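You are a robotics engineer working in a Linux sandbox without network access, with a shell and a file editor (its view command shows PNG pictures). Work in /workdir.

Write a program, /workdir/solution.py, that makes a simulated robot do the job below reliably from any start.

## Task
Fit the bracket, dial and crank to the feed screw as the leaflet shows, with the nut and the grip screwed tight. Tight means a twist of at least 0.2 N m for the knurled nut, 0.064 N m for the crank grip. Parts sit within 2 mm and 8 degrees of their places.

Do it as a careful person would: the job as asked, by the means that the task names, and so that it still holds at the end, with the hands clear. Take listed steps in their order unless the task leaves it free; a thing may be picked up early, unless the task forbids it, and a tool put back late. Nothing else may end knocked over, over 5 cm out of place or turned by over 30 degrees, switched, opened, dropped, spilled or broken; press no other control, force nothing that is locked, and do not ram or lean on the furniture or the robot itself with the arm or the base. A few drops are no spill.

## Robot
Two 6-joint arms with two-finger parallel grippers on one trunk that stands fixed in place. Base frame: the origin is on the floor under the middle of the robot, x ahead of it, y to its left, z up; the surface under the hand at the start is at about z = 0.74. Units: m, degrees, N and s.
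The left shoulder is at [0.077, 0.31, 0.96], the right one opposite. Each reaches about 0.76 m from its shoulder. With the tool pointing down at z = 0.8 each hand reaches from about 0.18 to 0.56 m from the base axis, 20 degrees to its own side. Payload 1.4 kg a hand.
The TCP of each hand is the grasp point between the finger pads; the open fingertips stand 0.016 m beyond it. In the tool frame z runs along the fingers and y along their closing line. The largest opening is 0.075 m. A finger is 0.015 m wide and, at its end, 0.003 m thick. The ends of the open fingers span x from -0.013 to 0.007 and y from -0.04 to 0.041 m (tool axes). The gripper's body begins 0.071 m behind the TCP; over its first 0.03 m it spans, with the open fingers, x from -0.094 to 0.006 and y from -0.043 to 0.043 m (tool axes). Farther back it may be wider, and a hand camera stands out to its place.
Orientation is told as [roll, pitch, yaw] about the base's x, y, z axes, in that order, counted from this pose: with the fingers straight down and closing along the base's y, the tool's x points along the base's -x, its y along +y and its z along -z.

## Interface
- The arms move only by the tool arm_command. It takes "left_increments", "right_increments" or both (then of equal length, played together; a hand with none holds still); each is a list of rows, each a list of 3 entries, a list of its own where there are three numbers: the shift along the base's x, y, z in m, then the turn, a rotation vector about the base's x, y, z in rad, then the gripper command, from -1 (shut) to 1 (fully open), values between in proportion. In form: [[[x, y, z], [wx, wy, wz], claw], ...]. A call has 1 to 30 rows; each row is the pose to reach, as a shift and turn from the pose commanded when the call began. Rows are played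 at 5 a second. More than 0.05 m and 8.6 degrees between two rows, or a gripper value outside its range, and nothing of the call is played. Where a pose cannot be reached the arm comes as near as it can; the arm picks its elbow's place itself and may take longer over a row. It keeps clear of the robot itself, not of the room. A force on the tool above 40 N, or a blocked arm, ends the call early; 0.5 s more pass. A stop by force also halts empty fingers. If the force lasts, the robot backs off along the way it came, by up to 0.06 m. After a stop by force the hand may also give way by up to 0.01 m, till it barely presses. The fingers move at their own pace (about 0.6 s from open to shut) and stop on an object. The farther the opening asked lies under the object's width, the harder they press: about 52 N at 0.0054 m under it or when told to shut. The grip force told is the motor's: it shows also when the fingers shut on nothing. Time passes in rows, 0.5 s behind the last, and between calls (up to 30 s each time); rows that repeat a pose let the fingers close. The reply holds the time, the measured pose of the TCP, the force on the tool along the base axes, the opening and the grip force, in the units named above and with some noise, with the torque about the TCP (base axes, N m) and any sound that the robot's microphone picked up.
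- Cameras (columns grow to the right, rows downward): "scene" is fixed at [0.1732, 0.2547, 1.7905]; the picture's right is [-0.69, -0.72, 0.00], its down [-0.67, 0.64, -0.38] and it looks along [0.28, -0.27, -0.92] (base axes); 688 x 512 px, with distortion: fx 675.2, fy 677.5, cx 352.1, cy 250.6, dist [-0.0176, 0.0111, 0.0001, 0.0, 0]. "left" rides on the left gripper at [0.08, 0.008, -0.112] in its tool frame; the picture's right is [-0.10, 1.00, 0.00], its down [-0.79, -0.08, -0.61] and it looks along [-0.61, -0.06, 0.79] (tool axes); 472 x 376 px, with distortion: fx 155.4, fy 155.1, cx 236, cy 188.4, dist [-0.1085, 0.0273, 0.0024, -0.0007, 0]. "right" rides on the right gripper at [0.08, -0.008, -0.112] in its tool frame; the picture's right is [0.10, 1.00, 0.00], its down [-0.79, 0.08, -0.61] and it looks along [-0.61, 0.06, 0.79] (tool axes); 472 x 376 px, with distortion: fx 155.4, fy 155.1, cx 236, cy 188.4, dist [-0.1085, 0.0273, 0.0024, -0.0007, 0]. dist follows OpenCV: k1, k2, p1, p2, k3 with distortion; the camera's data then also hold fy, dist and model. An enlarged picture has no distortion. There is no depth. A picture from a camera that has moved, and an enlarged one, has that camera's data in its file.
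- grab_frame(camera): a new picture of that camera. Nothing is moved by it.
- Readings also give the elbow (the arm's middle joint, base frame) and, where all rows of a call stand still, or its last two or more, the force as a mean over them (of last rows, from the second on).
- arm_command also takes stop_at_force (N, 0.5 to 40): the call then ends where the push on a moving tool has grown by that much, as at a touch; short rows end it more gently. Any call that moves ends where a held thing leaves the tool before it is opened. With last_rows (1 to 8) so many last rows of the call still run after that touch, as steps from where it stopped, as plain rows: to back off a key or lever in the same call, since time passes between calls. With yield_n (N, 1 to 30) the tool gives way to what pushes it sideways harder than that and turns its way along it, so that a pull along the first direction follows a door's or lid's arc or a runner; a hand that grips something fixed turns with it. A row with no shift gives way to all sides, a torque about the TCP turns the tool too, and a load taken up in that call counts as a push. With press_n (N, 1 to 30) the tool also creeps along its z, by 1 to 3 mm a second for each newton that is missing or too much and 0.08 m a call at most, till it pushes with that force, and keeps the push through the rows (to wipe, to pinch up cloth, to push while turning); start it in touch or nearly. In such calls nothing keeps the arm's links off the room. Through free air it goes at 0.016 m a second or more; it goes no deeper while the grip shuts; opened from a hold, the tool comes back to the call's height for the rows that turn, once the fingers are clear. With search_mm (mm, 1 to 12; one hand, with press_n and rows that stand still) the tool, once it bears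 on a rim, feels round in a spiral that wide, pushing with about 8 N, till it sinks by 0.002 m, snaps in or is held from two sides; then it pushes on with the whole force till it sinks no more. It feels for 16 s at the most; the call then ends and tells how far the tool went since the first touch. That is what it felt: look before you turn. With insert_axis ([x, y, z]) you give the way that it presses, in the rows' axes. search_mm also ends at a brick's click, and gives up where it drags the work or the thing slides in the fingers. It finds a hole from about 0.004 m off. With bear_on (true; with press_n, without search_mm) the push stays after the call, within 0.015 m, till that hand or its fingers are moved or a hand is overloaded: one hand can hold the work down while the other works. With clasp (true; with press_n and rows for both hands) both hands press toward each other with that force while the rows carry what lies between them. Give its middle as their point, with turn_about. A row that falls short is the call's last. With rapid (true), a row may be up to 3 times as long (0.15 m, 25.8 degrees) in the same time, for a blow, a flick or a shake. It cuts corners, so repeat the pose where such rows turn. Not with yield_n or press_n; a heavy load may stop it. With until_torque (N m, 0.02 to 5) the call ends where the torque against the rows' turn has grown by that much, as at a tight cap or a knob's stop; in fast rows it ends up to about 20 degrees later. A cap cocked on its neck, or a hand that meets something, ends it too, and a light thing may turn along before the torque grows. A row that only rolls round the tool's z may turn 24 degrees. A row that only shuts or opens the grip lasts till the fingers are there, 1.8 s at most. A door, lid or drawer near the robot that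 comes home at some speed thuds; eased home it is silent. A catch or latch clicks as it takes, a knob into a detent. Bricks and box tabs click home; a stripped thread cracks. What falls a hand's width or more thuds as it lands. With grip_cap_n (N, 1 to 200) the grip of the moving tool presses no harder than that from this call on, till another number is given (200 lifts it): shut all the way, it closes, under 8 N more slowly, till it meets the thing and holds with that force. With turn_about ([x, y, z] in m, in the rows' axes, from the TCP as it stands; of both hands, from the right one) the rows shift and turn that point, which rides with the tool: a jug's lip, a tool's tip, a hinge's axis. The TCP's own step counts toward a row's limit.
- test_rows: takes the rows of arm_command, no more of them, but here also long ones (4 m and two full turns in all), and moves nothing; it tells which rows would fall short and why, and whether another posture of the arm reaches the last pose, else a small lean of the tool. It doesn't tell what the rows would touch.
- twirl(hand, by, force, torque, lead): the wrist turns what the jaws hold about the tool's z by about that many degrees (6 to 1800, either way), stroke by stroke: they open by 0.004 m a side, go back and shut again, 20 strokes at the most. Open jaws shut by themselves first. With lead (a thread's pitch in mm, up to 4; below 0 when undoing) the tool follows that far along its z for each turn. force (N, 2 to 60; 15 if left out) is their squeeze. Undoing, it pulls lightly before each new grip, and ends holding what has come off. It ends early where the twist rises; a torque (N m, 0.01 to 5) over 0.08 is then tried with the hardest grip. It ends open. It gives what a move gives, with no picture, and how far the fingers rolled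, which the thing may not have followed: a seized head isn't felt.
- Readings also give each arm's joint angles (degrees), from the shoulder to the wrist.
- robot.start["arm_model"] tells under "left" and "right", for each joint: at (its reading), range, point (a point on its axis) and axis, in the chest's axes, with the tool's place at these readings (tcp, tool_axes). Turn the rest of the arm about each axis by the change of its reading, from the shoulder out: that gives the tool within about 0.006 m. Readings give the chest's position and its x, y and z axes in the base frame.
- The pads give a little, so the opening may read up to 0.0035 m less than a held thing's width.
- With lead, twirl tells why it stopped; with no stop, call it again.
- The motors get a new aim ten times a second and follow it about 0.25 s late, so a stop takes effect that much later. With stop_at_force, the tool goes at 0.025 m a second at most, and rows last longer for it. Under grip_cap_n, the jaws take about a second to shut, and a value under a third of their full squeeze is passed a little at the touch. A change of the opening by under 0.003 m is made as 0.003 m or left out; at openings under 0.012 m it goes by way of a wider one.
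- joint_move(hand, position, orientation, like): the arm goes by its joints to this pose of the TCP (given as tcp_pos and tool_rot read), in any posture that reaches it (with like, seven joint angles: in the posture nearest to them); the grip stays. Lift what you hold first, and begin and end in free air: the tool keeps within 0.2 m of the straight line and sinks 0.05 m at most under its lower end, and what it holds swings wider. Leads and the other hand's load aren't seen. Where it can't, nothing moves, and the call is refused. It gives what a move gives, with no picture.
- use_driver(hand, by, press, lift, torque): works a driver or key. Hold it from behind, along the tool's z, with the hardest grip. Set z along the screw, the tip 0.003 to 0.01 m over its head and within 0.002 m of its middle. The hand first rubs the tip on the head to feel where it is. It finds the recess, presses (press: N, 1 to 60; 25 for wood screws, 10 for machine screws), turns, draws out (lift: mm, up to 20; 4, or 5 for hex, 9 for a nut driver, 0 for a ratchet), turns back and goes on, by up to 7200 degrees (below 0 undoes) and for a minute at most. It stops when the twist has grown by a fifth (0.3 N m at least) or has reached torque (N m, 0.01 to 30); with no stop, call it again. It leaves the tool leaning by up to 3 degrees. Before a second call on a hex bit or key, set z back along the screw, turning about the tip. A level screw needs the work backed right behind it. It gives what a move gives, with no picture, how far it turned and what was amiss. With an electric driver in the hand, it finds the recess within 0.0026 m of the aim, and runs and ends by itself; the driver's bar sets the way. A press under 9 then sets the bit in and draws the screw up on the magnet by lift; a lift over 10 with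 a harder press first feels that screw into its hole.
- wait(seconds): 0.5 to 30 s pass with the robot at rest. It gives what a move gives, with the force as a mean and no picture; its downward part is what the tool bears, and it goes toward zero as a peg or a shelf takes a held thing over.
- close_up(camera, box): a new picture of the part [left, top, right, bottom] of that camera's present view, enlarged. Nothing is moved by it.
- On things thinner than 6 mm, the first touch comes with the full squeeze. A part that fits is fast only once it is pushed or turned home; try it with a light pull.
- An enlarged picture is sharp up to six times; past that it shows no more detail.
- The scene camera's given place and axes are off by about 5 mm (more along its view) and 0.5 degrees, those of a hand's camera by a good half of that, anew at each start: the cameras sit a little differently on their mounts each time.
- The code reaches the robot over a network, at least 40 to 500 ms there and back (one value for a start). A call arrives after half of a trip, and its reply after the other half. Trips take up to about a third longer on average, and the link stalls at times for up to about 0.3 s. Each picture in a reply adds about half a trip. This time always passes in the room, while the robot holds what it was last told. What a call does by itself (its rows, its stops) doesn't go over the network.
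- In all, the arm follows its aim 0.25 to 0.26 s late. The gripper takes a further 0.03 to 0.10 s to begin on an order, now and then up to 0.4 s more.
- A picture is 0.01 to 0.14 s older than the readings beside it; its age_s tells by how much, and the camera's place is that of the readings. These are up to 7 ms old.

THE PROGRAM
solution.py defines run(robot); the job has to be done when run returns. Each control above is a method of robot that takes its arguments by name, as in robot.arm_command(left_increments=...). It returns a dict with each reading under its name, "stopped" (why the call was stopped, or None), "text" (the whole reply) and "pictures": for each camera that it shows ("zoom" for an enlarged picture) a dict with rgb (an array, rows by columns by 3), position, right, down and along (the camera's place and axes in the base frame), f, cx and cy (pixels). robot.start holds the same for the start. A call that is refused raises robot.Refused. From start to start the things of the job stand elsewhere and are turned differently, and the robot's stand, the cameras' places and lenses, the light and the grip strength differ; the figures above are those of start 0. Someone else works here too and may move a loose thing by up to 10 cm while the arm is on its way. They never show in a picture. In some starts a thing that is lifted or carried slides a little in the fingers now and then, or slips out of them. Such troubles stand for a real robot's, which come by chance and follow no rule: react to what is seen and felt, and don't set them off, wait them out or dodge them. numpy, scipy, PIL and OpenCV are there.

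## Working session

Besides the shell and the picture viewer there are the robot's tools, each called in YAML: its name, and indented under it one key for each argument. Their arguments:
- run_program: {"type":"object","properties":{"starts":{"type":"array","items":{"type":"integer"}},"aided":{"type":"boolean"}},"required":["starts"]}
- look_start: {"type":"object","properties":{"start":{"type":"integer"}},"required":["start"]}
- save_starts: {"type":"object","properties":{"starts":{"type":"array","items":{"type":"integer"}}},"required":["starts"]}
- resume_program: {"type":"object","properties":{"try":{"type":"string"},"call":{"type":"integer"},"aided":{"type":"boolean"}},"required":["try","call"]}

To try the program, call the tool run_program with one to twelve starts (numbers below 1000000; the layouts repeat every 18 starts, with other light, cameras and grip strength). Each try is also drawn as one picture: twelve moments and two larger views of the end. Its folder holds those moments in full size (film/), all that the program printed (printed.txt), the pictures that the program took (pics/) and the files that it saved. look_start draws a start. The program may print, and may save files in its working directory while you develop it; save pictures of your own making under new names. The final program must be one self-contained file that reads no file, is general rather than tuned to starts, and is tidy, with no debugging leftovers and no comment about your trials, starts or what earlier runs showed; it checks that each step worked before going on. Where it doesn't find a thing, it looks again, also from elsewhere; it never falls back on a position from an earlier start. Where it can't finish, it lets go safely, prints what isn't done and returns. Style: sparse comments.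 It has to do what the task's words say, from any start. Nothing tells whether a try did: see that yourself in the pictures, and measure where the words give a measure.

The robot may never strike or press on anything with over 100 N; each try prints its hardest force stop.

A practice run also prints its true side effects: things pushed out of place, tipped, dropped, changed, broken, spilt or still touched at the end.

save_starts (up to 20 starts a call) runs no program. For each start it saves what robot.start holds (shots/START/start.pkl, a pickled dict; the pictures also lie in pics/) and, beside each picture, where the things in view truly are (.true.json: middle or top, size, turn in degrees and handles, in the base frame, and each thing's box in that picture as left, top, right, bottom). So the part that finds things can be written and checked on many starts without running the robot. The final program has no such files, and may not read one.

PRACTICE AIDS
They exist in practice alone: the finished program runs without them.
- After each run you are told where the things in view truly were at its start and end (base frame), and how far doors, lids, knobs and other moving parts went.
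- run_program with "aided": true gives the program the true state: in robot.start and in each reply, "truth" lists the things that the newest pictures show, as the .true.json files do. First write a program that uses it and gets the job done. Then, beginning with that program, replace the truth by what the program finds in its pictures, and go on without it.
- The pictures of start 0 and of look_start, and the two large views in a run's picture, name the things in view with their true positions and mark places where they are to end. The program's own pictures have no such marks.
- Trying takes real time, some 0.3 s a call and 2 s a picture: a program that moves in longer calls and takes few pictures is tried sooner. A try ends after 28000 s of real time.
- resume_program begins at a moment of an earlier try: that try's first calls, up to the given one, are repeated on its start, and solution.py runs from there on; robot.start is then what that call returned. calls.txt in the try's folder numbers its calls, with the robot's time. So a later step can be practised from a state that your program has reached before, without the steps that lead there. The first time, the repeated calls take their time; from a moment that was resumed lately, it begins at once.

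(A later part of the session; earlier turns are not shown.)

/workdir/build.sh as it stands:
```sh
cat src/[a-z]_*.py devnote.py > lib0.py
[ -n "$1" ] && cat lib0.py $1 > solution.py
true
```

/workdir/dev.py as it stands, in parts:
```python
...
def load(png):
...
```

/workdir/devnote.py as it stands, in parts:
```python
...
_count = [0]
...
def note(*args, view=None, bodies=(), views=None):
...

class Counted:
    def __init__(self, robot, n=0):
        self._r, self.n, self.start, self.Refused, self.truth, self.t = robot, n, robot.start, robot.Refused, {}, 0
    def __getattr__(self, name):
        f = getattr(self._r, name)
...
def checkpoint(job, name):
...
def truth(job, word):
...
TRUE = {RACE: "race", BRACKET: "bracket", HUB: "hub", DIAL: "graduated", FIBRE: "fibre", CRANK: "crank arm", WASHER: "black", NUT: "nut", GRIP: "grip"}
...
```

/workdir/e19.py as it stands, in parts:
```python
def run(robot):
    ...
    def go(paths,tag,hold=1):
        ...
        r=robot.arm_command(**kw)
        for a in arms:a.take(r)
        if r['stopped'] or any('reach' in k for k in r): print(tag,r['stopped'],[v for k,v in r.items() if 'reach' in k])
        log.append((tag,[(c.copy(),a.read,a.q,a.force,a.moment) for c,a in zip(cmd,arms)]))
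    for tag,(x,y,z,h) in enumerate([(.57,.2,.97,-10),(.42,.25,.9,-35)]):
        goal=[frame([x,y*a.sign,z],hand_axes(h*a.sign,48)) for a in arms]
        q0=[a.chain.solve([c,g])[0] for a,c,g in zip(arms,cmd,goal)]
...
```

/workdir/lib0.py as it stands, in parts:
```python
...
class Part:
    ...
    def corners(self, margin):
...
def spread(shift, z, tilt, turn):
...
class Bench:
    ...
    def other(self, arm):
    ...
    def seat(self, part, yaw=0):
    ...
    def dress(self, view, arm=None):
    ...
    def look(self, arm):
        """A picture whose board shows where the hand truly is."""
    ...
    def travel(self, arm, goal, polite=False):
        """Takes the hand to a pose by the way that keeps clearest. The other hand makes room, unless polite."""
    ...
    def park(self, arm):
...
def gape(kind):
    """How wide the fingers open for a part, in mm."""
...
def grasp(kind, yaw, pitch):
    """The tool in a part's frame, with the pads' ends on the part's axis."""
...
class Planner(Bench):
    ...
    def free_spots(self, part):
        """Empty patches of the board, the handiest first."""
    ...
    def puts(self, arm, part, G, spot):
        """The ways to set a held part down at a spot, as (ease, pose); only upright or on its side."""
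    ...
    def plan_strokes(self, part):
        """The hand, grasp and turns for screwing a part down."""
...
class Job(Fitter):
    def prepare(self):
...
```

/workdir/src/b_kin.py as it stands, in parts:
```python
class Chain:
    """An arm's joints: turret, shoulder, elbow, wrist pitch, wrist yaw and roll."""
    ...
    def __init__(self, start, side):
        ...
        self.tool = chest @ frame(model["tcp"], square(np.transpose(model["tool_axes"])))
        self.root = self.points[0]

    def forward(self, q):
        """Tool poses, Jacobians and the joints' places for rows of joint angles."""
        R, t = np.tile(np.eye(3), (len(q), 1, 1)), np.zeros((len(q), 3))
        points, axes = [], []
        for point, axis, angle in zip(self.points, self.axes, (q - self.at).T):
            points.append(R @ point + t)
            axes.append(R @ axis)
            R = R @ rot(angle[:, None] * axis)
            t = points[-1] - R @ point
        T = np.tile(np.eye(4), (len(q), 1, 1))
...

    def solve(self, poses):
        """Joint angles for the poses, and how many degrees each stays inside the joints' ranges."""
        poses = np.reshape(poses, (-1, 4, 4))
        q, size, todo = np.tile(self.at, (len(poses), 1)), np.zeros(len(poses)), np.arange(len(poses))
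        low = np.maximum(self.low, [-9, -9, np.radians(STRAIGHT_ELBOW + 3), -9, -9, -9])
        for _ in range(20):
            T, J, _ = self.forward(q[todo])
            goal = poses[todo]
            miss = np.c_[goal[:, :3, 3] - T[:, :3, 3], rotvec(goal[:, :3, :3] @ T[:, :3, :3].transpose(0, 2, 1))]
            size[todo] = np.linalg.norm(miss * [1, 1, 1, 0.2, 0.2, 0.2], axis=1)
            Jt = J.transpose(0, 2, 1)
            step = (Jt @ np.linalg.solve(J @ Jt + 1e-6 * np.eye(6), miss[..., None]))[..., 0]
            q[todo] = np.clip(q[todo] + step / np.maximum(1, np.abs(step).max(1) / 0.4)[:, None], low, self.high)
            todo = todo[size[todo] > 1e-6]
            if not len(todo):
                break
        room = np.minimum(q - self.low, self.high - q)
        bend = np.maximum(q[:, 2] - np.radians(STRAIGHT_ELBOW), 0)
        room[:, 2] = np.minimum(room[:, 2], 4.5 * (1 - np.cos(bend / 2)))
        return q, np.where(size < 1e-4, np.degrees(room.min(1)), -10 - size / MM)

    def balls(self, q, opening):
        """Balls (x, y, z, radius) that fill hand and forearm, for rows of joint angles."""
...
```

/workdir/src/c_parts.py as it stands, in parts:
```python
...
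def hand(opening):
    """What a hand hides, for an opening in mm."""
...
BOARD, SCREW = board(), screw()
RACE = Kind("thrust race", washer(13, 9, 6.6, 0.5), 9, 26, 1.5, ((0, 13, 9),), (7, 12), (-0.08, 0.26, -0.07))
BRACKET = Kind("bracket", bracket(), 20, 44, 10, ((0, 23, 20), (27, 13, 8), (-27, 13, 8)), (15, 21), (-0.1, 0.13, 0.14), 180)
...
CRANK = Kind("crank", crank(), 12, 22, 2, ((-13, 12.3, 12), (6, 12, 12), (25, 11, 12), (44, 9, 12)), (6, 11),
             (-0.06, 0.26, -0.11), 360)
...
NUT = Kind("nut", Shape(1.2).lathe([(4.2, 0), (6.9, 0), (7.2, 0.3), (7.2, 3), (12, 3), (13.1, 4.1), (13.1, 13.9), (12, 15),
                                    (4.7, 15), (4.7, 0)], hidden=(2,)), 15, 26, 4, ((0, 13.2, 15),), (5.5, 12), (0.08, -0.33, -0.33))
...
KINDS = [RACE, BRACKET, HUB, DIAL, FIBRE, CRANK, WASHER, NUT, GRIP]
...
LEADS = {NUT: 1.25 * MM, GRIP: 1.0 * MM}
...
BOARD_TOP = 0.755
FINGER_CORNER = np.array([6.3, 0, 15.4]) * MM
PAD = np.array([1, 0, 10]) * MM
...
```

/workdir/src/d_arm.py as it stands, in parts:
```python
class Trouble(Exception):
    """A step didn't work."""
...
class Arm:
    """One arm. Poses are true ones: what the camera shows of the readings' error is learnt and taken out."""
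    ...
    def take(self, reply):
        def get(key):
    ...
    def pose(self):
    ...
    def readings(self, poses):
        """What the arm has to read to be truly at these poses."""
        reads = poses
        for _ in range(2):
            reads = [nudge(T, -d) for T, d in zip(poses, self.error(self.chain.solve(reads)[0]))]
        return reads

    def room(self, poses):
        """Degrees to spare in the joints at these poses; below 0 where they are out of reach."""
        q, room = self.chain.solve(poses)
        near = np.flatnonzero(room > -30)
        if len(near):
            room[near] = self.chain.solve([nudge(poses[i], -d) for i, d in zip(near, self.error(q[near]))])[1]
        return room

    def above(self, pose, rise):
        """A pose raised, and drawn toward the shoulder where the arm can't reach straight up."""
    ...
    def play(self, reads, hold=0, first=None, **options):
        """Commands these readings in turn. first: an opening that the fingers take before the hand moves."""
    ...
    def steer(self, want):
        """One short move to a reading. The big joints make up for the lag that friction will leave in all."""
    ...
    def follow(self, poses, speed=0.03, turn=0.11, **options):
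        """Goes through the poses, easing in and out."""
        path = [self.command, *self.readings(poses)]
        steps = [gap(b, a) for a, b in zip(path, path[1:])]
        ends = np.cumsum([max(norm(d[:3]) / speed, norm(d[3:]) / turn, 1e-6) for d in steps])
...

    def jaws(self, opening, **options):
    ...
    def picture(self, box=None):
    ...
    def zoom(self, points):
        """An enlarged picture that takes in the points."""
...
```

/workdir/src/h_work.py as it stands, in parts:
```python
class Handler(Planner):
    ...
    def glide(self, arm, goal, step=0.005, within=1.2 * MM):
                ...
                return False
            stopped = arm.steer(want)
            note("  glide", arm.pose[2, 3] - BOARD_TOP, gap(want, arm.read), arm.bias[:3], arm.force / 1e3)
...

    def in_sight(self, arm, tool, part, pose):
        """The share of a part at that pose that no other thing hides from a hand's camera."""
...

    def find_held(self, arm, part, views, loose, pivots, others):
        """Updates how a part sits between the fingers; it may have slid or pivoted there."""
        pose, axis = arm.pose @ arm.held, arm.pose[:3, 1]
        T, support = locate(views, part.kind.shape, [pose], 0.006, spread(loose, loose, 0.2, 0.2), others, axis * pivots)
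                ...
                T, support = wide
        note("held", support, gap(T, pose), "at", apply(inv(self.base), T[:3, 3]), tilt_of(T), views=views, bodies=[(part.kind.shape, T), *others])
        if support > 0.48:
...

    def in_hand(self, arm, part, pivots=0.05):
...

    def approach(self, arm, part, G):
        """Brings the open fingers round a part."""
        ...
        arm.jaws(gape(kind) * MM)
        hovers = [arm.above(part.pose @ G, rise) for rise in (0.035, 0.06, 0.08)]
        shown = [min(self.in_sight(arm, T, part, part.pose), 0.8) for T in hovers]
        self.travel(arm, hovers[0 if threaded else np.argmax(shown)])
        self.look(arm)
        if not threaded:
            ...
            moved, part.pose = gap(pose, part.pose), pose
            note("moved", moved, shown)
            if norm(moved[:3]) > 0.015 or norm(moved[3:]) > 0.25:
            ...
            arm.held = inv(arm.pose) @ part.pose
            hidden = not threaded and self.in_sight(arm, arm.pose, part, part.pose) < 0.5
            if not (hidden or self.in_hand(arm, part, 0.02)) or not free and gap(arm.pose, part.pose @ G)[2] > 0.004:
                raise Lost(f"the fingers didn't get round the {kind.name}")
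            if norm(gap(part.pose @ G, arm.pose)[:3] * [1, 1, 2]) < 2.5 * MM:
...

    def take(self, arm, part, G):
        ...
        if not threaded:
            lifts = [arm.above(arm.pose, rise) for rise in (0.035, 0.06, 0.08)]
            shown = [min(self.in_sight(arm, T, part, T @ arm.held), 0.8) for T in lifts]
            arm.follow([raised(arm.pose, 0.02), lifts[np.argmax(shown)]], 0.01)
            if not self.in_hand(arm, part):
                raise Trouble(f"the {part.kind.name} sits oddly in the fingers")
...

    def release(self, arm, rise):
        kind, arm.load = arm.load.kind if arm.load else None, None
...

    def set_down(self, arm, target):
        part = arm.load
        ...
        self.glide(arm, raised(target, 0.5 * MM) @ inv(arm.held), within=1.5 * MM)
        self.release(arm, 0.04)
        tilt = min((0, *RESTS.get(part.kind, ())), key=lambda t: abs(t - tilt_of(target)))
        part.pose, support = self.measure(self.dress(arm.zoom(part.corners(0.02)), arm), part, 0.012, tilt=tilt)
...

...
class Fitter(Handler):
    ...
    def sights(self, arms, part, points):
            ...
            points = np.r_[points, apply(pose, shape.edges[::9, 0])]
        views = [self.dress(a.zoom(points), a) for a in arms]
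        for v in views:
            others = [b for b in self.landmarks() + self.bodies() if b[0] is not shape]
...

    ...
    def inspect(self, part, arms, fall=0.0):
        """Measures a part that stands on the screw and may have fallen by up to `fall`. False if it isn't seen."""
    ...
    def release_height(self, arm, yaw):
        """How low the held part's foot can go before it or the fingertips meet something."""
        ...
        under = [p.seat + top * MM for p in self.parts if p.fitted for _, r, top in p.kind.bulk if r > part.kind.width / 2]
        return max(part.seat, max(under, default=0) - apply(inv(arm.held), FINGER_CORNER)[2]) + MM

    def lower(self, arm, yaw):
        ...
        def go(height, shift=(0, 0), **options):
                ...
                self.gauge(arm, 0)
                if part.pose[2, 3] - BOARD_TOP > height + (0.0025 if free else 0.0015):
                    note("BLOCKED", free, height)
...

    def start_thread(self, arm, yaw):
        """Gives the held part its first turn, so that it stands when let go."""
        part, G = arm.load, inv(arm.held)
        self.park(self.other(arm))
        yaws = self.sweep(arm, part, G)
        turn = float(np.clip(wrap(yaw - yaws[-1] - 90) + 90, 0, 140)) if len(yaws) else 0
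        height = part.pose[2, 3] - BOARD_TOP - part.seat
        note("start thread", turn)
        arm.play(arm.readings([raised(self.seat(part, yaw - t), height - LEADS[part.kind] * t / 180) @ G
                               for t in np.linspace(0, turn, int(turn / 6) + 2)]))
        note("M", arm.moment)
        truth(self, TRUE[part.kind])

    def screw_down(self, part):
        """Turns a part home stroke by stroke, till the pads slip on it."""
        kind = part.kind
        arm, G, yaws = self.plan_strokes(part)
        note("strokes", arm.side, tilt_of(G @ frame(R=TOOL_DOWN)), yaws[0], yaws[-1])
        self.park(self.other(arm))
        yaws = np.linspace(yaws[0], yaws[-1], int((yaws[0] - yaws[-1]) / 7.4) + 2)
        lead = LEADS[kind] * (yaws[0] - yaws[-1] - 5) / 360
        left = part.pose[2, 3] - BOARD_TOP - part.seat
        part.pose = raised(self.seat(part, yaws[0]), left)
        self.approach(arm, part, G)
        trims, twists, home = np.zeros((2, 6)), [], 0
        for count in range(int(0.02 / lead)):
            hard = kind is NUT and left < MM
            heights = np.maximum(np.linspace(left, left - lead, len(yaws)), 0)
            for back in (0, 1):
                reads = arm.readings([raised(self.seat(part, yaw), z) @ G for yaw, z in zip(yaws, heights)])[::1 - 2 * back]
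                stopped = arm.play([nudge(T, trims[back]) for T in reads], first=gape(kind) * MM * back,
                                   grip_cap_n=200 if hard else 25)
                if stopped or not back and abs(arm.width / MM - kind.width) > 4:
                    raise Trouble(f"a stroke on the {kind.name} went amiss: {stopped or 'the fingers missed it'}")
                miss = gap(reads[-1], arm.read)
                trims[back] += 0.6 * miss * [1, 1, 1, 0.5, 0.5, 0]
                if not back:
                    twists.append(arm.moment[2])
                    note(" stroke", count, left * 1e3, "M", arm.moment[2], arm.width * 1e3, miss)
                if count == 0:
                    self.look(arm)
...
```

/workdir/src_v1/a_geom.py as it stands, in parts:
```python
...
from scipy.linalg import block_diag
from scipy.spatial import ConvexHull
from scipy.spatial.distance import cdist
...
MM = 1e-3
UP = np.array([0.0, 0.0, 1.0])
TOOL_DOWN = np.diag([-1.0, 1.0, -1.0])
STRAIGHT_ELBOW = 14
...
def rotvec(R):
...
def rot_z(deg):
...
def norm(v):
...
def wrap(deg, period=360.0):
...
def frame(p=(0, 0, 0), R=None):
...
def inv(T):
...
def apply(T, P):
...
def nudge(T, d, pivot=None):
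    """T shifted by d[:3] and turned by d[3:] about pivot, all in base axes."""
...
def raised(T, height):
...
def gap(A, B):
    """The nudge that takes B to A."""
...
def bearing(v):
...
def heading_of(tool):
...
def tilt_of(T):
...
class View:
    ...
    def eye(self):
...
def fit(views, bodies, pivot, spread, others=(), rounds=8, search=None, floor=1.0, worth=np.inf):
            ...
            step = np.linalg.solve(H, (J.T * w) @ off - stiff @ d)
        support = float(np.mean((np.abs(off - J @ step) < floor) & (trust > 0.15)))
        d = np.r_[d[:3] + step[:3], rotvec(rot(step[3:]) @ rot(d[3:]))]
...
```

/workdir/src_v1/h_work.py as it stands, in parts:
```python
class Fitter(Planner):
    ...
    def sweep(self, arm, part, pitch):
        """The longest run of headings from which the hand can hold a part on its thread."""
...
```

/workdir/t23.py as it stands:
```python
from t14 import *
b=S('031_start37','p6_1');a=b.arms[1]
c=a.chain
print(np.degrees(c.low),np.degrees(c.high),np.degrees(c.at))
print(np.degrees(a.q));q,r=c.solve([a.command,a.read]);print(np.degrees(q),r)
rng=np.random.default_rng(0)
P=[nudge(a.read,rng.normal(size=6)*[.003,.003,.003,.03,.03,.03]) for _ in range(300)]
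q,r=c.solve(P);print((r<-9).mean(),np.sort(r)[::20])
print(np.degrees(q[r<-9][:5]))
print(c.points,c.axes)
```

```bash
cd /workdir && python3 - <<'EOF'
s = open("src/b_kin.py").read()
a, b = s.index("    def solve("), s.index("    def balls(")
s = s[:a] + '''    def solve(self, poses):
        """Joint angles for the poses, and how many degrees each stays inside the joints' ranges."""
        poses = np.reshape(poses, (-1, 4, 4))
        q = self.samples[self.table.query(self.marks(poses))[1]]
        size, todo = np.zeros(len(q)), np.arange(len(q))
        for _ in range(16):
            T, J, _ = self.forward(q[todo])
            goal = poses[todo]
            miss = np.c_[goal[:, :3, 3] - T[:, :3, 3], rotvec(goal[:, :3, :3] @ T[:, :3, :3].transpose(0, 2, 1))]
            size[todo] = np.linalg.norm(miss * [1, 1, 1, 0.2, 0.2, 0.2], axis=1)
            Jt = J.transpose(0, 2, 1)
            step = (Jt @ np.linalg.solve(J @ Jt + 1e-6 * np.eye(6), miss[..., None]))[..., 0]
            q[todo] += step / np.maximum(1, np.abs(step).max(1) / 0.4)[:, None]
            q[:, 2] = np.maximum(q[:, 2], np.radians(STRAIGHT_ELBOW + 3))
            todo = todo[size[todo] > 1e-6]
            if not len(todo):
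                break
        room = np.minimum(q - self.low, self.high - q)
        room[:, 2] = np.minimum(room[:, 2], 4.5 * (1 - np.cos((q[:, 2] - np.radians(STRAIGHT_ELBOW)) / 2)))
        return np.clip(q, self.low, self.high), np.where(size < 1e-4, np.degrees(room.min(1)), -10 - size / MM)

''' + s[b:]
s = s.replace('''        self.root = self.points[0]
''', '''        self.root = self.points[0]
        q = np.random.default_rng(0).uniform(np.maximum(self.low, [-1.9, -9, 0.6, -9, 0.25, -9]),
                                             np.minimum(self.high, [1.9, 9, 9, 9, 2.9, 9]), (20000, 6))
        T, _, joints = self.forward(q)
        ahead = np.abs(wrap(bearing((joints[:, 3] - self.root).T) - np.degrees(q[:, 0]))) < 45
        self.samples, self.table = q[ahead], cKDTree(self.marks(T[ahead]))

    @staticmethod
    def marks(T):
        return np.c_[T[:, :3, 3] - 0.17 * T[:, :3, 2], 0.1 * T[:, :3, 1], 0.15 * T[:, :3, 2]]
''')
open("src/b_kin.py", "w").write(s)
EOF
sed -i 's/from scipy.spatial import ConvexHull/from scipy.spatial import ConvexHull, cKDTree/' src/a_geom.py; sh build.sh e0.py
cat > t24.py <<'EOF'
from dev import *
import time
st=pickle.load(open('shots/1/start.pkl','rb'))
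for side in ('left','right'):
    t=time.time();c=Chain(st,side);print(time.time()-t,len(c.samples))
    rng=np.random.default_rng(1)
    q=rng.uniform(np.radians([-90,-20,22,-87,5,-117]),np.radians([90,100,150,87,175,117]),(20000,6))
    T,_,j=c.forward(q);ok=(T[:,2,3]>.75)&(T[:,2,3]<1.1)&(T[:,2,2]<.3)&(T[:,0,3]>.15)&(np.linalg.norm((j[:,3]-c.root)[:,:2],axis=1)>.08)
    q,T=q[ok],T[ok];t=time.time();s,r=c.solve(T);bad=np.abs(s-q).max(1)>1e-3
    print(len(q),bad.mean(),time.time()-t);print(np.degrees(q[bad][:8]).round(),r[bad][:8])
EOF
python3 t24.py
```

```text
0.06483769416809082 4827
6025 0.22373443983402488 0.1940593719482422
[[ -66.   26.   65.   65.   76.  -98.]
 [ -59.   38.   70.   21.   90. -108.]
 [ -61.   33.   78.   23.   70.   41.]
 [ -54.   37.   71.   20.   48.  -93.]
 [ -65.   31.   90.  -11.  107.   -0.]
 [ -66.   38.   68.    8.  108.   33.]
 [ -76.   -3.  118.   36.   36.   76.]
 [ -88.   19.  141.   51.   71.   84.]] [ -44.51   -6.1   -20.9    -6.09  -62.28  -29.22  -73.82 -158.23]
0.04593801498413086 16096
6025 0.0016597510373443983 0.13811349868774414
[[  36.   85.   72.  -78.   11. -110.]
 [  -0.   23.  120.   74.  165. -103.]
 [ -75.   89.   28.   41.    7.  -17.]
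 [  47.   68.  108.  -75.  173.  111.]
 [ -17.   13.  121.  -61.    8.   18.]
 [  27.   79.   82.   80.    5.  -39.]
 [   8.   54.  139.  -71.  164.   96.]
 [  83.   77.   27.   84.  162. -112.]] [-307.07 -138.73 -799.81 -130.76  -53.98  -44.2  -146.41  -34.26]
```

```bash
cd /workdir && python3 - <<'EOF'
s = open("src/b_kin.py").read()
s = s.replace("ahead = np.abs(wrap(bearing((joints[:, 3] - self.root).T) - np.degrees(q[:, 0]))) < 45",
              "ahead = ((joints[:, 3] - self.root) * (joints[:, 1] - self.root))[:, :2].sum(1) > 0")
open("src/b_kin.py", "w").write(s)
EOF
sh build.sh e0.py; sed -i 's/^    q,T=q\[ok\],T\[ok\]/    ok\&=((j[:,3]-c.root)*(j[:,1]-c.root))[:,:2].sum(1)>0;q,T=q[ok],T[ok]/' t24.py; python3 t24.py; python3 t23.py | sed -n 5p; python3 -c "
from dev import *
st=pickle.load(open('shots/1/start.pkl','rb'));c=Chain(st,'left');print(c.points,c.axes,np.degrees(c.at))"
```

```text
0.05880546569824219 16096
6025 0.0016597510373443983 0.16797518730163574
[[  36.   85.   72.  -78.   11. -110.]
 [  -0.   23.  120.   74.  165. -103.]
 [ -75.   89.   28.   41.    7.  -17.]
 [  47.   68.  108.  -75.  173.  111.]
 [ -17.   13.  121.  -61.    8.   18.]
 [  27.   79.   82.   80.    5.  -39.]
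 [   8.   54.  139.  -71.  164.   96.]
 [  83.   77.   27.   84.  162. -112.]] [-197.5  -138.73 -817.62 -130.76  -53.95  -44.22 -146.41  -34.28]
0.05251145362854004 16096
6025 0.0016597510373443983 0.1541585922241211
[[  36.   85.   72.  -78.   11. -110.]
 [  -0.   23.  120.   74.  165. -103.]
 [ -75.   89.   28.   41.    7.  -17.]
 [  47.   68.  108.  -75.  173.  111.]
 [ -17.   13.  121.  -61.    8.   18.]
 [  27.   79.   82.   80.    5.  -39.]
 [   8.   54.  139.  -71.  164.   96.]
 [  83.   77.   27.   84.  162. -112.]] [-307.07 -138.73 -799.81 -130.76  -53.98  -44.2  -146.41  -34.26]
[[0.06 0.3  0.92]
 [0.08 0.3  0.96]
 [0.08 0.3  1.22]
 [0.33 0.31 1.25]
 [0.37 0.31 1.17]
 [0.33 0.31 1.14]] [[ 0.    0.   -1.  ]
 [-0.03  1.    0.  ]
 [-0.03  1.    0.  ]
 [-0.03  1.    0.  ]
 [ 1.    0.03  0.01]
 [-0.01 -0.01  1.  ]] [-1.7   0.31 97.98 81.26 90.42 -2.07]Traceback (most recent call last):
  File "/workdir/t23.py", line 5, in <module>
    print(np.degrees(a.q));q,r=c.solve([a.command,a.read]);print(np.degrees(q),r)
                               ~~~~~~~^^^^^^^^^^^^^^^^^^^^
  File "/workdir/lib0.py", line 471, in solve
    q = self.samples[self.table.query(self.marks(poses))[1]]
        ^^^^^^^^^^^^
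AttributeError: 'Chain' object has no attribute 'samples'
```

```bash
cd /workdir && cat > ed.py <<'EOF'
def sub(path, old, new, count=1):
    path = "src/" + path if not path.startswith(("dev", "src")) else path
    s = open(path).read()
    assert s.count(old) >= 1, (path, old)
    open(path, "w").write(s.replace(old, new, count))
def between(path, start, end, new):
    path = "src/" + path if not path.startswith(("dev", "src")) else path
    s = open(path).read()
    a = s.index(start); b = s.index(end, a + 1) if end else len(s)
    open(path, "w").write(s[:a] + new + s[b:])
EOF
python3 - <<'EOF'
from ed import *
sub("b_kin.py", '''        self.root = self.points[0]
        q = np''', '''        self.root = self.points[0]

    @cached_property
    def table(self):
        """Postures to start solving from, and a tree to find the nearest."""
        q = np''')
sub("b_kin.py", "self.samples, self.table = q[ahead], cKDTree", "return q[ahead], cKDTree")
sub("b_kin.py", "q = self.samples[self.table.query(self.marks(poses))[1]]", "postures, tree = self.table\n        q = postures[tree.query(self.marks(poses))[1]]")

sub("a_geom.py", "support = float(np.mean((np.abs(off - J @ step) < floor) & (trust > 0.15)))",
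    "near = np.maximum(floor, 0.3 * MM * np.linalg.norm(J[:, :3], axis=1))\n        support = float(np.mean((np.abs(off - J @ step) < near) & (trust > 0.15)))")

sub("d_arm.py", '''        path = [self.command, *self.readings(poses)]
''', '''        path, self.bias = [self.command, *self.readings(poses)], np.r_[UP * 0.8 * MM, 0, 0, 0]
''')
sub("c_parts.py", "9, 26, 1.5, ((0, 13, 9),)", "9, 26, 3, ((0, 13, 9),)")

between("h_work.py", "            stopped = arm.steer(want)", "    def in_sight", '''            for _ in range(2):
                if arm.steer(want):
                    return False
                note("  glide", arm.pose[2, 3] - BOARD_TOP, gap(want, arm.read), arm.bias[:3], arm.force / 1e3)
                if drop > 0 or arm.read[2, 3] - want[2, 3] < 0.003:
                    break
            else:
                return False
        return arm.read[2, 3] - aim[2, 3] < 0.0025

''')
between("h_work.py", "        pose, axis = arm.pose @ arm.held, arm.pose[:3, 1]", '        note("held"', '''        pose, (across, axis, along) = arm.pose @ arm.held, arm.pose[:3, :3].T

        def attempt(turns, slides):
            guesses = [nudge(pose, np.r_[across * a + along * b, axis * turn], apply(arm.pose, PAD))
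                       for turn in turns for a in slides for b in slides]
            return locate(views, part.kind.shape, guesses, 0.006, spread(loose, loose, 0.2, 0.2), others, axis * pivots)

        T, support = attempt([0], [0])
        for enough, turns, slides in [(0.68, np.arange(-4, 5) * 0.035, [0]), (0.58, np.arange(-4, 5) * 0.15, np.arange(-2, 3) * 0.009)]:
            if support < enough and pivots > 0.03:
                T, support = max((T, support + 0.04), attempt(turns, slides), key=lambda f: f[1])
''')
sub("h_work.py", "T, support = max((T, support + 0.04), attempt(turns, slides), key=lambda f: f[1])",
    "wider = attempt(turns, slides)\n                if wider[1] > support + 0.05:\n                    T, support = wider")
sub("h_work.py", '''            hidden = not threaded and self.in_sight(arm, arm.pose, part, part.pose) < 0.5
            if not (hidden or self.in_hand(arm, part, 0.02)) or not free and gap(arm.pose, part.pose @ G)[2] > 0.004:
''', '''            hidden = not threaded and self.in_sight(arm, arm.pose, part, part.pose) < 0.5
            if not (hidden or self.in_hand(arm, part, 0.02) or threaded) or not free and gap(arm.pose, part.pose @ G)[2] > 0.004:
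''')
sub("h_work.py", '''    def approach(self, arm, part, G):''', '''    def overlook(self, arm, tool, part, carried=False):
        """The lowest pose above a grasp from which the hand's camera has the part in sight."""
        poses = [arm.above(tool, rise) for rise in (0.035, 0.06, 0.08)]
        shown = [self.in_sight(arm, T, part, T @ arm.held if carried else part.pose) for T in poses]
        return poses[np.argmax(np.minimum(shown, 0.85))]

    def approach(self, arm, part, G):''')
between("h_work.py", "        hovers = [arm.above", "        self.look(arm)", '''        self.travel(arm, arm.above(part.pose @ G, 0.035) if threaded else self.overlook(arm, part.pose @ G, part))
''')
sub("h_work.py", 'note("moved", moved, shown)', 'note("moved", moved)')
between("h_work.py", "            lifts = [arm.above", "            if not self.in_hand(arm, part):", '''            arm.follow([raised(arm.pose, 0.02), self.overlook(arm, arm.pose, part, True)], 0.01)
''')
between("h_work.py", "    def release(", "    def set_down", '''    def let_go(self, arm):
        kind, arm.load = arm.load.kind if arm.load else None, None
        arm.jaws(max(gape(kind) * MM if kind else 0, min(arm.width + 0.014 * (arm.claw < -0.9), 0.075)))

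    def release(self, arm, rise):
        self.let_go(arm)
        arm.follow([arm.above(arm.pose, rise)], 0.02)

''')
sub("h_work.py", '''        self.release(arm, 0.04)
        tilt''', '''        self.let_go(arm)
        arm.follow([raised(arm.pose, 0.02), self.overlook(arm, arm.pose, part)], 0.02)
        tilt''')
sub("h_work.py", '''        views = [self.dress(a.zoom(points), a) for a in arms]
''', '''        for a in arms:
            if np.abs(a.q - a.fixes[-1][0]).max() > 0.35:
                self.look(a)
        views = [self.dress(a.zoom(points), a) for a in arms]
''')
sub("h_work.py", "apply(inv(arm.held), FINGER_CORNER)[2]) + MM", "apply(inv(arm.held), FINGER_CORNER)[2]) + 0.5 * MM")
sub("h_work.py", "height + (0.0025 if free else 0.0015):", "height + 0.003:")
between("h_work.py", "    def start_thread(", None, '''    def start_thread(self, arm, yaw):
        """Gives the held part a first bit of a turn, so that it stands when let go."""
        part, G = arm.load, inv(arm.held)
        self.park(self.other(arm))
        yaws = self.sweep(arm, part, G)
        turn = float(np.clip(wrap(yaw - yaws[-1] - 90) + 90, 0, 70)) if len(yaws) else 0
        height = self.release_height(arm, yaw) - part.seat
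        reads = arm.readings([raised(self.seat(part, yaw - t), height - LEADS[part.kind] * t / 180) @ G
                              for t in np.linspace(0, turn, int(turn / 6) + 2)])
        arm.play(reads)
        note("start thread", turn, "M", arm.moment, arm.force / 1e3)
        self.let_go(arm)
        arm.play(reads[::-1])
        truth(self, TRUE[part.kind])

    def screw_down(self, part):
        """Turns a part home stroke by stroke, till the pads slip on it."""
        kind = part.kind
        arm, G, yaws = self.plan_strokes(part)
        note("strokes", arm.side, tilt_of(G @ frame(R=TOOL_DOWN)), yaws[0], yaws[-1])
        self.park(self.other(arm))
        yaws = np.linspace(yaws[0], yaws[-1], int((yaws[0] - yaws[-1]) / 7.4) + 2)
        lead = LEADS[kind] * (yaws[0] - yaws[-1] - 5) / 360
        left = part.pose[2, 3] - BOARD_TOP - part.seat

        def arc(turns, sink=0.0):
            heights = np.maximum(np.linspace(left, left - sink, len(turns)), 0)
            return arm.readings([raised(self.seat(part, yaw), z) @ G for yaw, z in zip(turns, heights)])

        rest = np.argmax(np.minimum(arm.room([raised(T, 0.035) for T in arc(yaws)]), 6) - 0.01 * np.arange(len(yaws)))
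        part.pose = raised(self.seat(part, yaws[rest]), left)
        self.approach(arm, part, G)
        for turns in (yaws[rest:], yaws[::-1]):
            arm.play(arc(turns))
            self.look(arm)
        trims, twists, home = np.zeros((2, 6)), [], 0
        for count in range(int(0.02 / lead)):
            hard = kind is NUT and left < MM
            for back in (0, 1):
                reads = arc(yaws, lead)[::1 - 2 * back]
                stopped = arm.play([nudge(T, trims[back]) for T in reads], first=gape(kind) * MM * back,
                                   grip_cap_n=200 if hard else 25)
                if stopped or not back and abs(arm.width / MM - kind.width) > 4:
                    raise Trouble(f"a stroke on the {kind.name} went amiss: {stopped or 'the fingers missed it'}")
                miss = gap(reads[-1], arm.read)
                trims[back] += 0.6 * miss * [1, 1, 1, 0.5, 0.5, 0]
                if not back:
                    twists.append(arm.moment[2])
                    note(" stroke", count, left * 1e3, "M", arm.moment[2], arm.width * 1e3, miss, arm.force / 1e3)
            home += left < 0
            left -= lead
            part.pose = raised(self.seat(part), max(left, 0))
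            rise = min(twists[-2:]) - np.median(twists[:6])
            done = home * lead > 0.8 * LEADS[kind] and (rise > 0.08 or home * lead > 2.5 * LEADS[kind])
            if done or count % 4 == 3 and left > 0:
                if not self.inspect(part, [arm]):
                    raise Trouble(f"the {kind.name} can't be made out")
                seen = part.pose[2, 3] - BOARD_TOP - part.seat
                if done and seen < 0.0018:
                    part.pose, part.fitted = self.seat(part), True
                    arm.play(arc(yaws[:rest + 1]))
                    return self.release(arm, 0.035)
                left, home = seen if done else (left + seen) / 2, 0
        raise Trouble(f"the {kind.name} doesn't come tight")
''')

# dev logging
sub("devnote.py", "class Counted:", '''_rec = open("log.pkl", "wb") if _log else None
def record(*row):
    if _rec:
        pickle.dump(row, _rec); _rec.flush()
_locate, _play = locate, Arm.play
def locate(views, shape, guesses, reach, spread, others=(), hinge=None, least=0.3):
    out = _locate(views, shape, guesses, reach, spread, others, hinge, least)
    if _rec:
        import sys
        names = {id(k.shape): k.name for k in KINDS} | {id(BOARD): "BOARD", id(SCREW): "SCREW"} | {id(hand(o)): o for o in range(0, 80)}
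        nm = lambda bs: [(names.get(id(s)), T) for s, T in bs]
        for v in views:
            if not hasattr(v, "uid"):
                v.uid = _uid[0] = _uid[0] + 1
                record("view", v.uid, cv2.imencode(".jpg", v.rgb, [1, 97, cv2.IMWRITE_JPEG_SAMPLING_FACTOR, cv2.IMWRITE_JPEG_SAMPLING_FACTOR_444])[1], v.f, v.c, v.dist, v.read)
        record("locate", _count[0], [sys._getframe(i).f_code.co_name for i in (1, 2, 3)], [(v.uid, v.T, nm(v.covers)) for v in views], names.get(id(shape)), list(guesses), reach, spread, nm(others), hinge, least, out)
    return out
_uid = [0]
def _logged_play(self, reads, hold=0, first=None, **options):
    import sys
    before = self.command, self.read, getattr(self.robot, "t", 0)
    try:
        return _play(self, reads, hold, first, **options)
    finally:
        record("play", _count[0], sys._getframe(1).f_code.co_name, self.side, before, list(reads), hold, first, self.command, self.read, getattr(self.robot, "t", 0), self.force, self.moment, self.width, self.load and self.load.kind.name)
Arm.play = _logged_play
Chain.__getstate__ = lambda self: {k: v for k, v in self.__dict__.items() if k != "table"}


class Counted:''')
EOF
sh build.sh e0.py; python3 t23.py | sed -n 5p
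cat > e22.py <<'EOF'


def run(robot):
    job = Job(Counted(robot)); job.prepare()
    p, arm = job.crank, job.arms[1]
    def G_at(x, pitch, dz=0):
        return nudge(grasp(CRANK, 180, pitch), np.r_[(x - 22) * MM, 0, dz * MM, 0, 0, 0])
    def true_pose():
        th = job.robot.truth
        th = th.get("things", []) if isinstance(th, dict) else th
        t = [t for t in th if "crank arm" in t["name"]][0]
        return frame([*t["centre"][:2], BOARD_TOP], rot_z(t["yaw"])) @ frame([-0.0137, 0, 0])
    G = G_at(14, 45)
    job.take(arm, p, G)
    found = [(e - 30 * norm(s[:2] - [0.4, -0.2]) - 0.05 * abs(heading_of(T @ G) - 30), T) for s in job.free_spots(p)[:40] for e, T in job.puts(arm, p, G, s)]
    home = max(found, key=lambda f: f[0])[1]
    job.set_down(arm, home)
    checkpoint(job, "down")
    for x, pitch, cap, dz in [(22, 45, 25, 0), (22, 45, 25, -1.5), (22, 45, 25, 3), (19, 45, 25, 0), (25, 45, 25, 0), (28, 45, 25, 0), (32, 45, 25, 0), (16, 45, 25, 0),
                              (13, 45, 25, 0), (10, 45, 25, 0), (6, 45, 25, 0), (22, 45, 12, 0), (22, 45, 200, 0), (22, 52, 25, 0), (16, 52, 25, 0), (22, 30, 25, 0)]:
        try:
            if norm(gap(p.pose, home)[:3]) > 0.02:
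                job.take(arm, p, G); job.set_down(arm, home)
            job.approach(arm, p, G_at(x, pitch, dz))
            miss = gap(inv(p.pose) @ arm.pose, G_at(x, pitch, dz))
            before = true_pose()
            arm.jaws(0, grip_cap_n=cap); w = [arm.width]
            for _ in range(2):
                arm.play([arm.command] * 4); w.append(arm.width)
            f = job.robot.last["right_grasp_force"]
            note("pic", view=job.dress(arm.zoom(p.corners(0.02)), arm))
            note("TRIAL", x, pitch, cap, dz, "miss", miss[:3], "widths", np.array(w), f, "slid", (inv(before) @ true_pose())[:2, 3])
            job.release(arm, 0.035)
        except (Trouble, robot.Refused) as e:
            note("TROUBLE", e); arm.load = None; job.release(arm, 0.035)
        arm.picture(); p.pose = true_pose()
EOF
sh build.sh e22.py
```

```text
0.2866666666666667 [-724.45 -164.05  -92.38  -37.75  -15.61    0.55    1.18    1.87    2.6     3.43    4.17    4.63    5.72    7.      8.99]
```

run_program:
  starts: [36,37]
  aided: true

```text
start 36: the program ran to its end; ended at 453 s after 407 calls; force stops 0; side effects: none; picture: runs/032_start36/film.png
truly, at the start (base frame, m): thrust race middle [0.365, 0.025, 0.766], turned -90.0 degrees; thrust race middle [0.365, 0.085, 0.766], turned -90.0 degrees; screw bracket middle [0.44, 0.041, 0.765], turned 139.0 degrees; dial hub middle [0.365, 0.239, 0.768], turned -8.0 degrees; graduated dial middle [0.541, 0.21, 0.764], turned -85.0 degrees; fibre washer middle [0.365, -0.195, 0.764], turned -90.0 degrees; crank arm middle [0.48, -0.249, 0.768], turned -90.0 degrees; black washer middle [0.365, -0.26, 0.764], turned -90.0 degrees; knurled nut middle [0.556, -0.176, 0.763], turned -171.0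 degrees; crank grip middle [0.48, -0.355, 0.788], turned -90.0 degrees
truly, at the end (base frame, m): thrust race middle [0.365, 0.025, 0.766], turned -90.0 degrees; thrust race middle [0.365, 0.085, 0.766], turned -90.0 degrees; screw bracket middle [0.44, 0.041, 0.765], turned 139.0 degrees; dial hub middle [0.365, 0.239, 0.768], turned -8.0 degrees; graduated dial middle [0.541, 0.21, 0.764], turned -85.0 degrees; fibre washer middle [0.365, -0.195, 0.764], turned -90.0 degrees; crank arm middle [0.362, -0.093, 0.761], turned -151.0 degrees; black washer middle [0.365, -0.26, 0.764], turned -90.0 degrees; knurled nut middle [0.556, -0.176, 0.763], turned -171.0 degrees; crank grip middle [0.48, -0.355, 0.788], turned -90.0 degrees; feed screw board middle [0.445, -0.085, 0.758], turned -90.0 degrees; feed screw middle [0.48, -0.085, 0.845], turned -90.0 degrees; leaflet middle [0.728, -0.051, 0.873], turned -90.0 degrees

start 37: the program ran to its end; ended at 552 s after 464 calls; force stops 1, the hardest at 70 N; side effects: none; picture: runs/032_start37/film.png
truly, at the start (base frame, m): thrust race middle [0.365, 0.225, 0.766], turned -90.0 degrees; thrust race middle [0.365, 0.285, 0.766], turned -90.0 degrees; screw bracket middle [0.513, 0.219, 0.765], turned 124.0 degrees; dial hub middle [0.477, 0.41, 0.768], turned 99.0 degrees; graduated dial middle [0.399, 0.424, 0.764], turned -19.0 degrees; fibre washer middle [0.365, 0.005, 0.764], turned -90.0 degrees; crank arm middle [0.48, -0.049, 0.768], turned -90.0 degrees; black washer middle [0.365, -0.06, 0.764], turned -90.0 degrees; knurled nut middle [0.269, -0.056, 0.747], turned 57.0 degrees; crank grip middle [0.48, -0.155, 0.788], turned -90.0 degrees; feed screw middle [0.48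, 0.115, 0.845], turned -90.0 degrees; feed screw board middle [0.445, 0.115, 0.758], turned -90.0 degrees; leaflet middle [0.726, 0.187, 0.873], turned -85.0 degrees
truly, at the end (base frame, m): thrust race middle [0.365, 0.225, 0.766], turned -90.0 degrees; thrust race middle [0.365, 0.285, 0.766], turned -90.0 degrees; screw bracket middle [0.513, 0.219, 0.765], turned 124.0 degrees; dial hub middle [0.477, 0.41, 0.768], turned 99.0 degrees; graduated dial middle [0.399, 0.424, 0.764], turned -19.0 degrees; fibre washer middle [0.365, 0.005, 0.764], turned -90.0 degrees; crank arm middle [0.428, -0.167, 0.761], turned -147.0 degrees; black washer middle [0.365, -0.06, 0.764], turned -90.0 degrees; knurled nut middle [0.269, -0.056, 0.747], turned 57.0 degrees; crank grip middle [0.48, -0.155, 0.788], turned -90.0 degrees; feed screw middle [0.48, 0.115, 0.845], turned -90.0 degrees; feed screw board middle [0.445, 0.115, 0.758], turned -90.0 degrees
```

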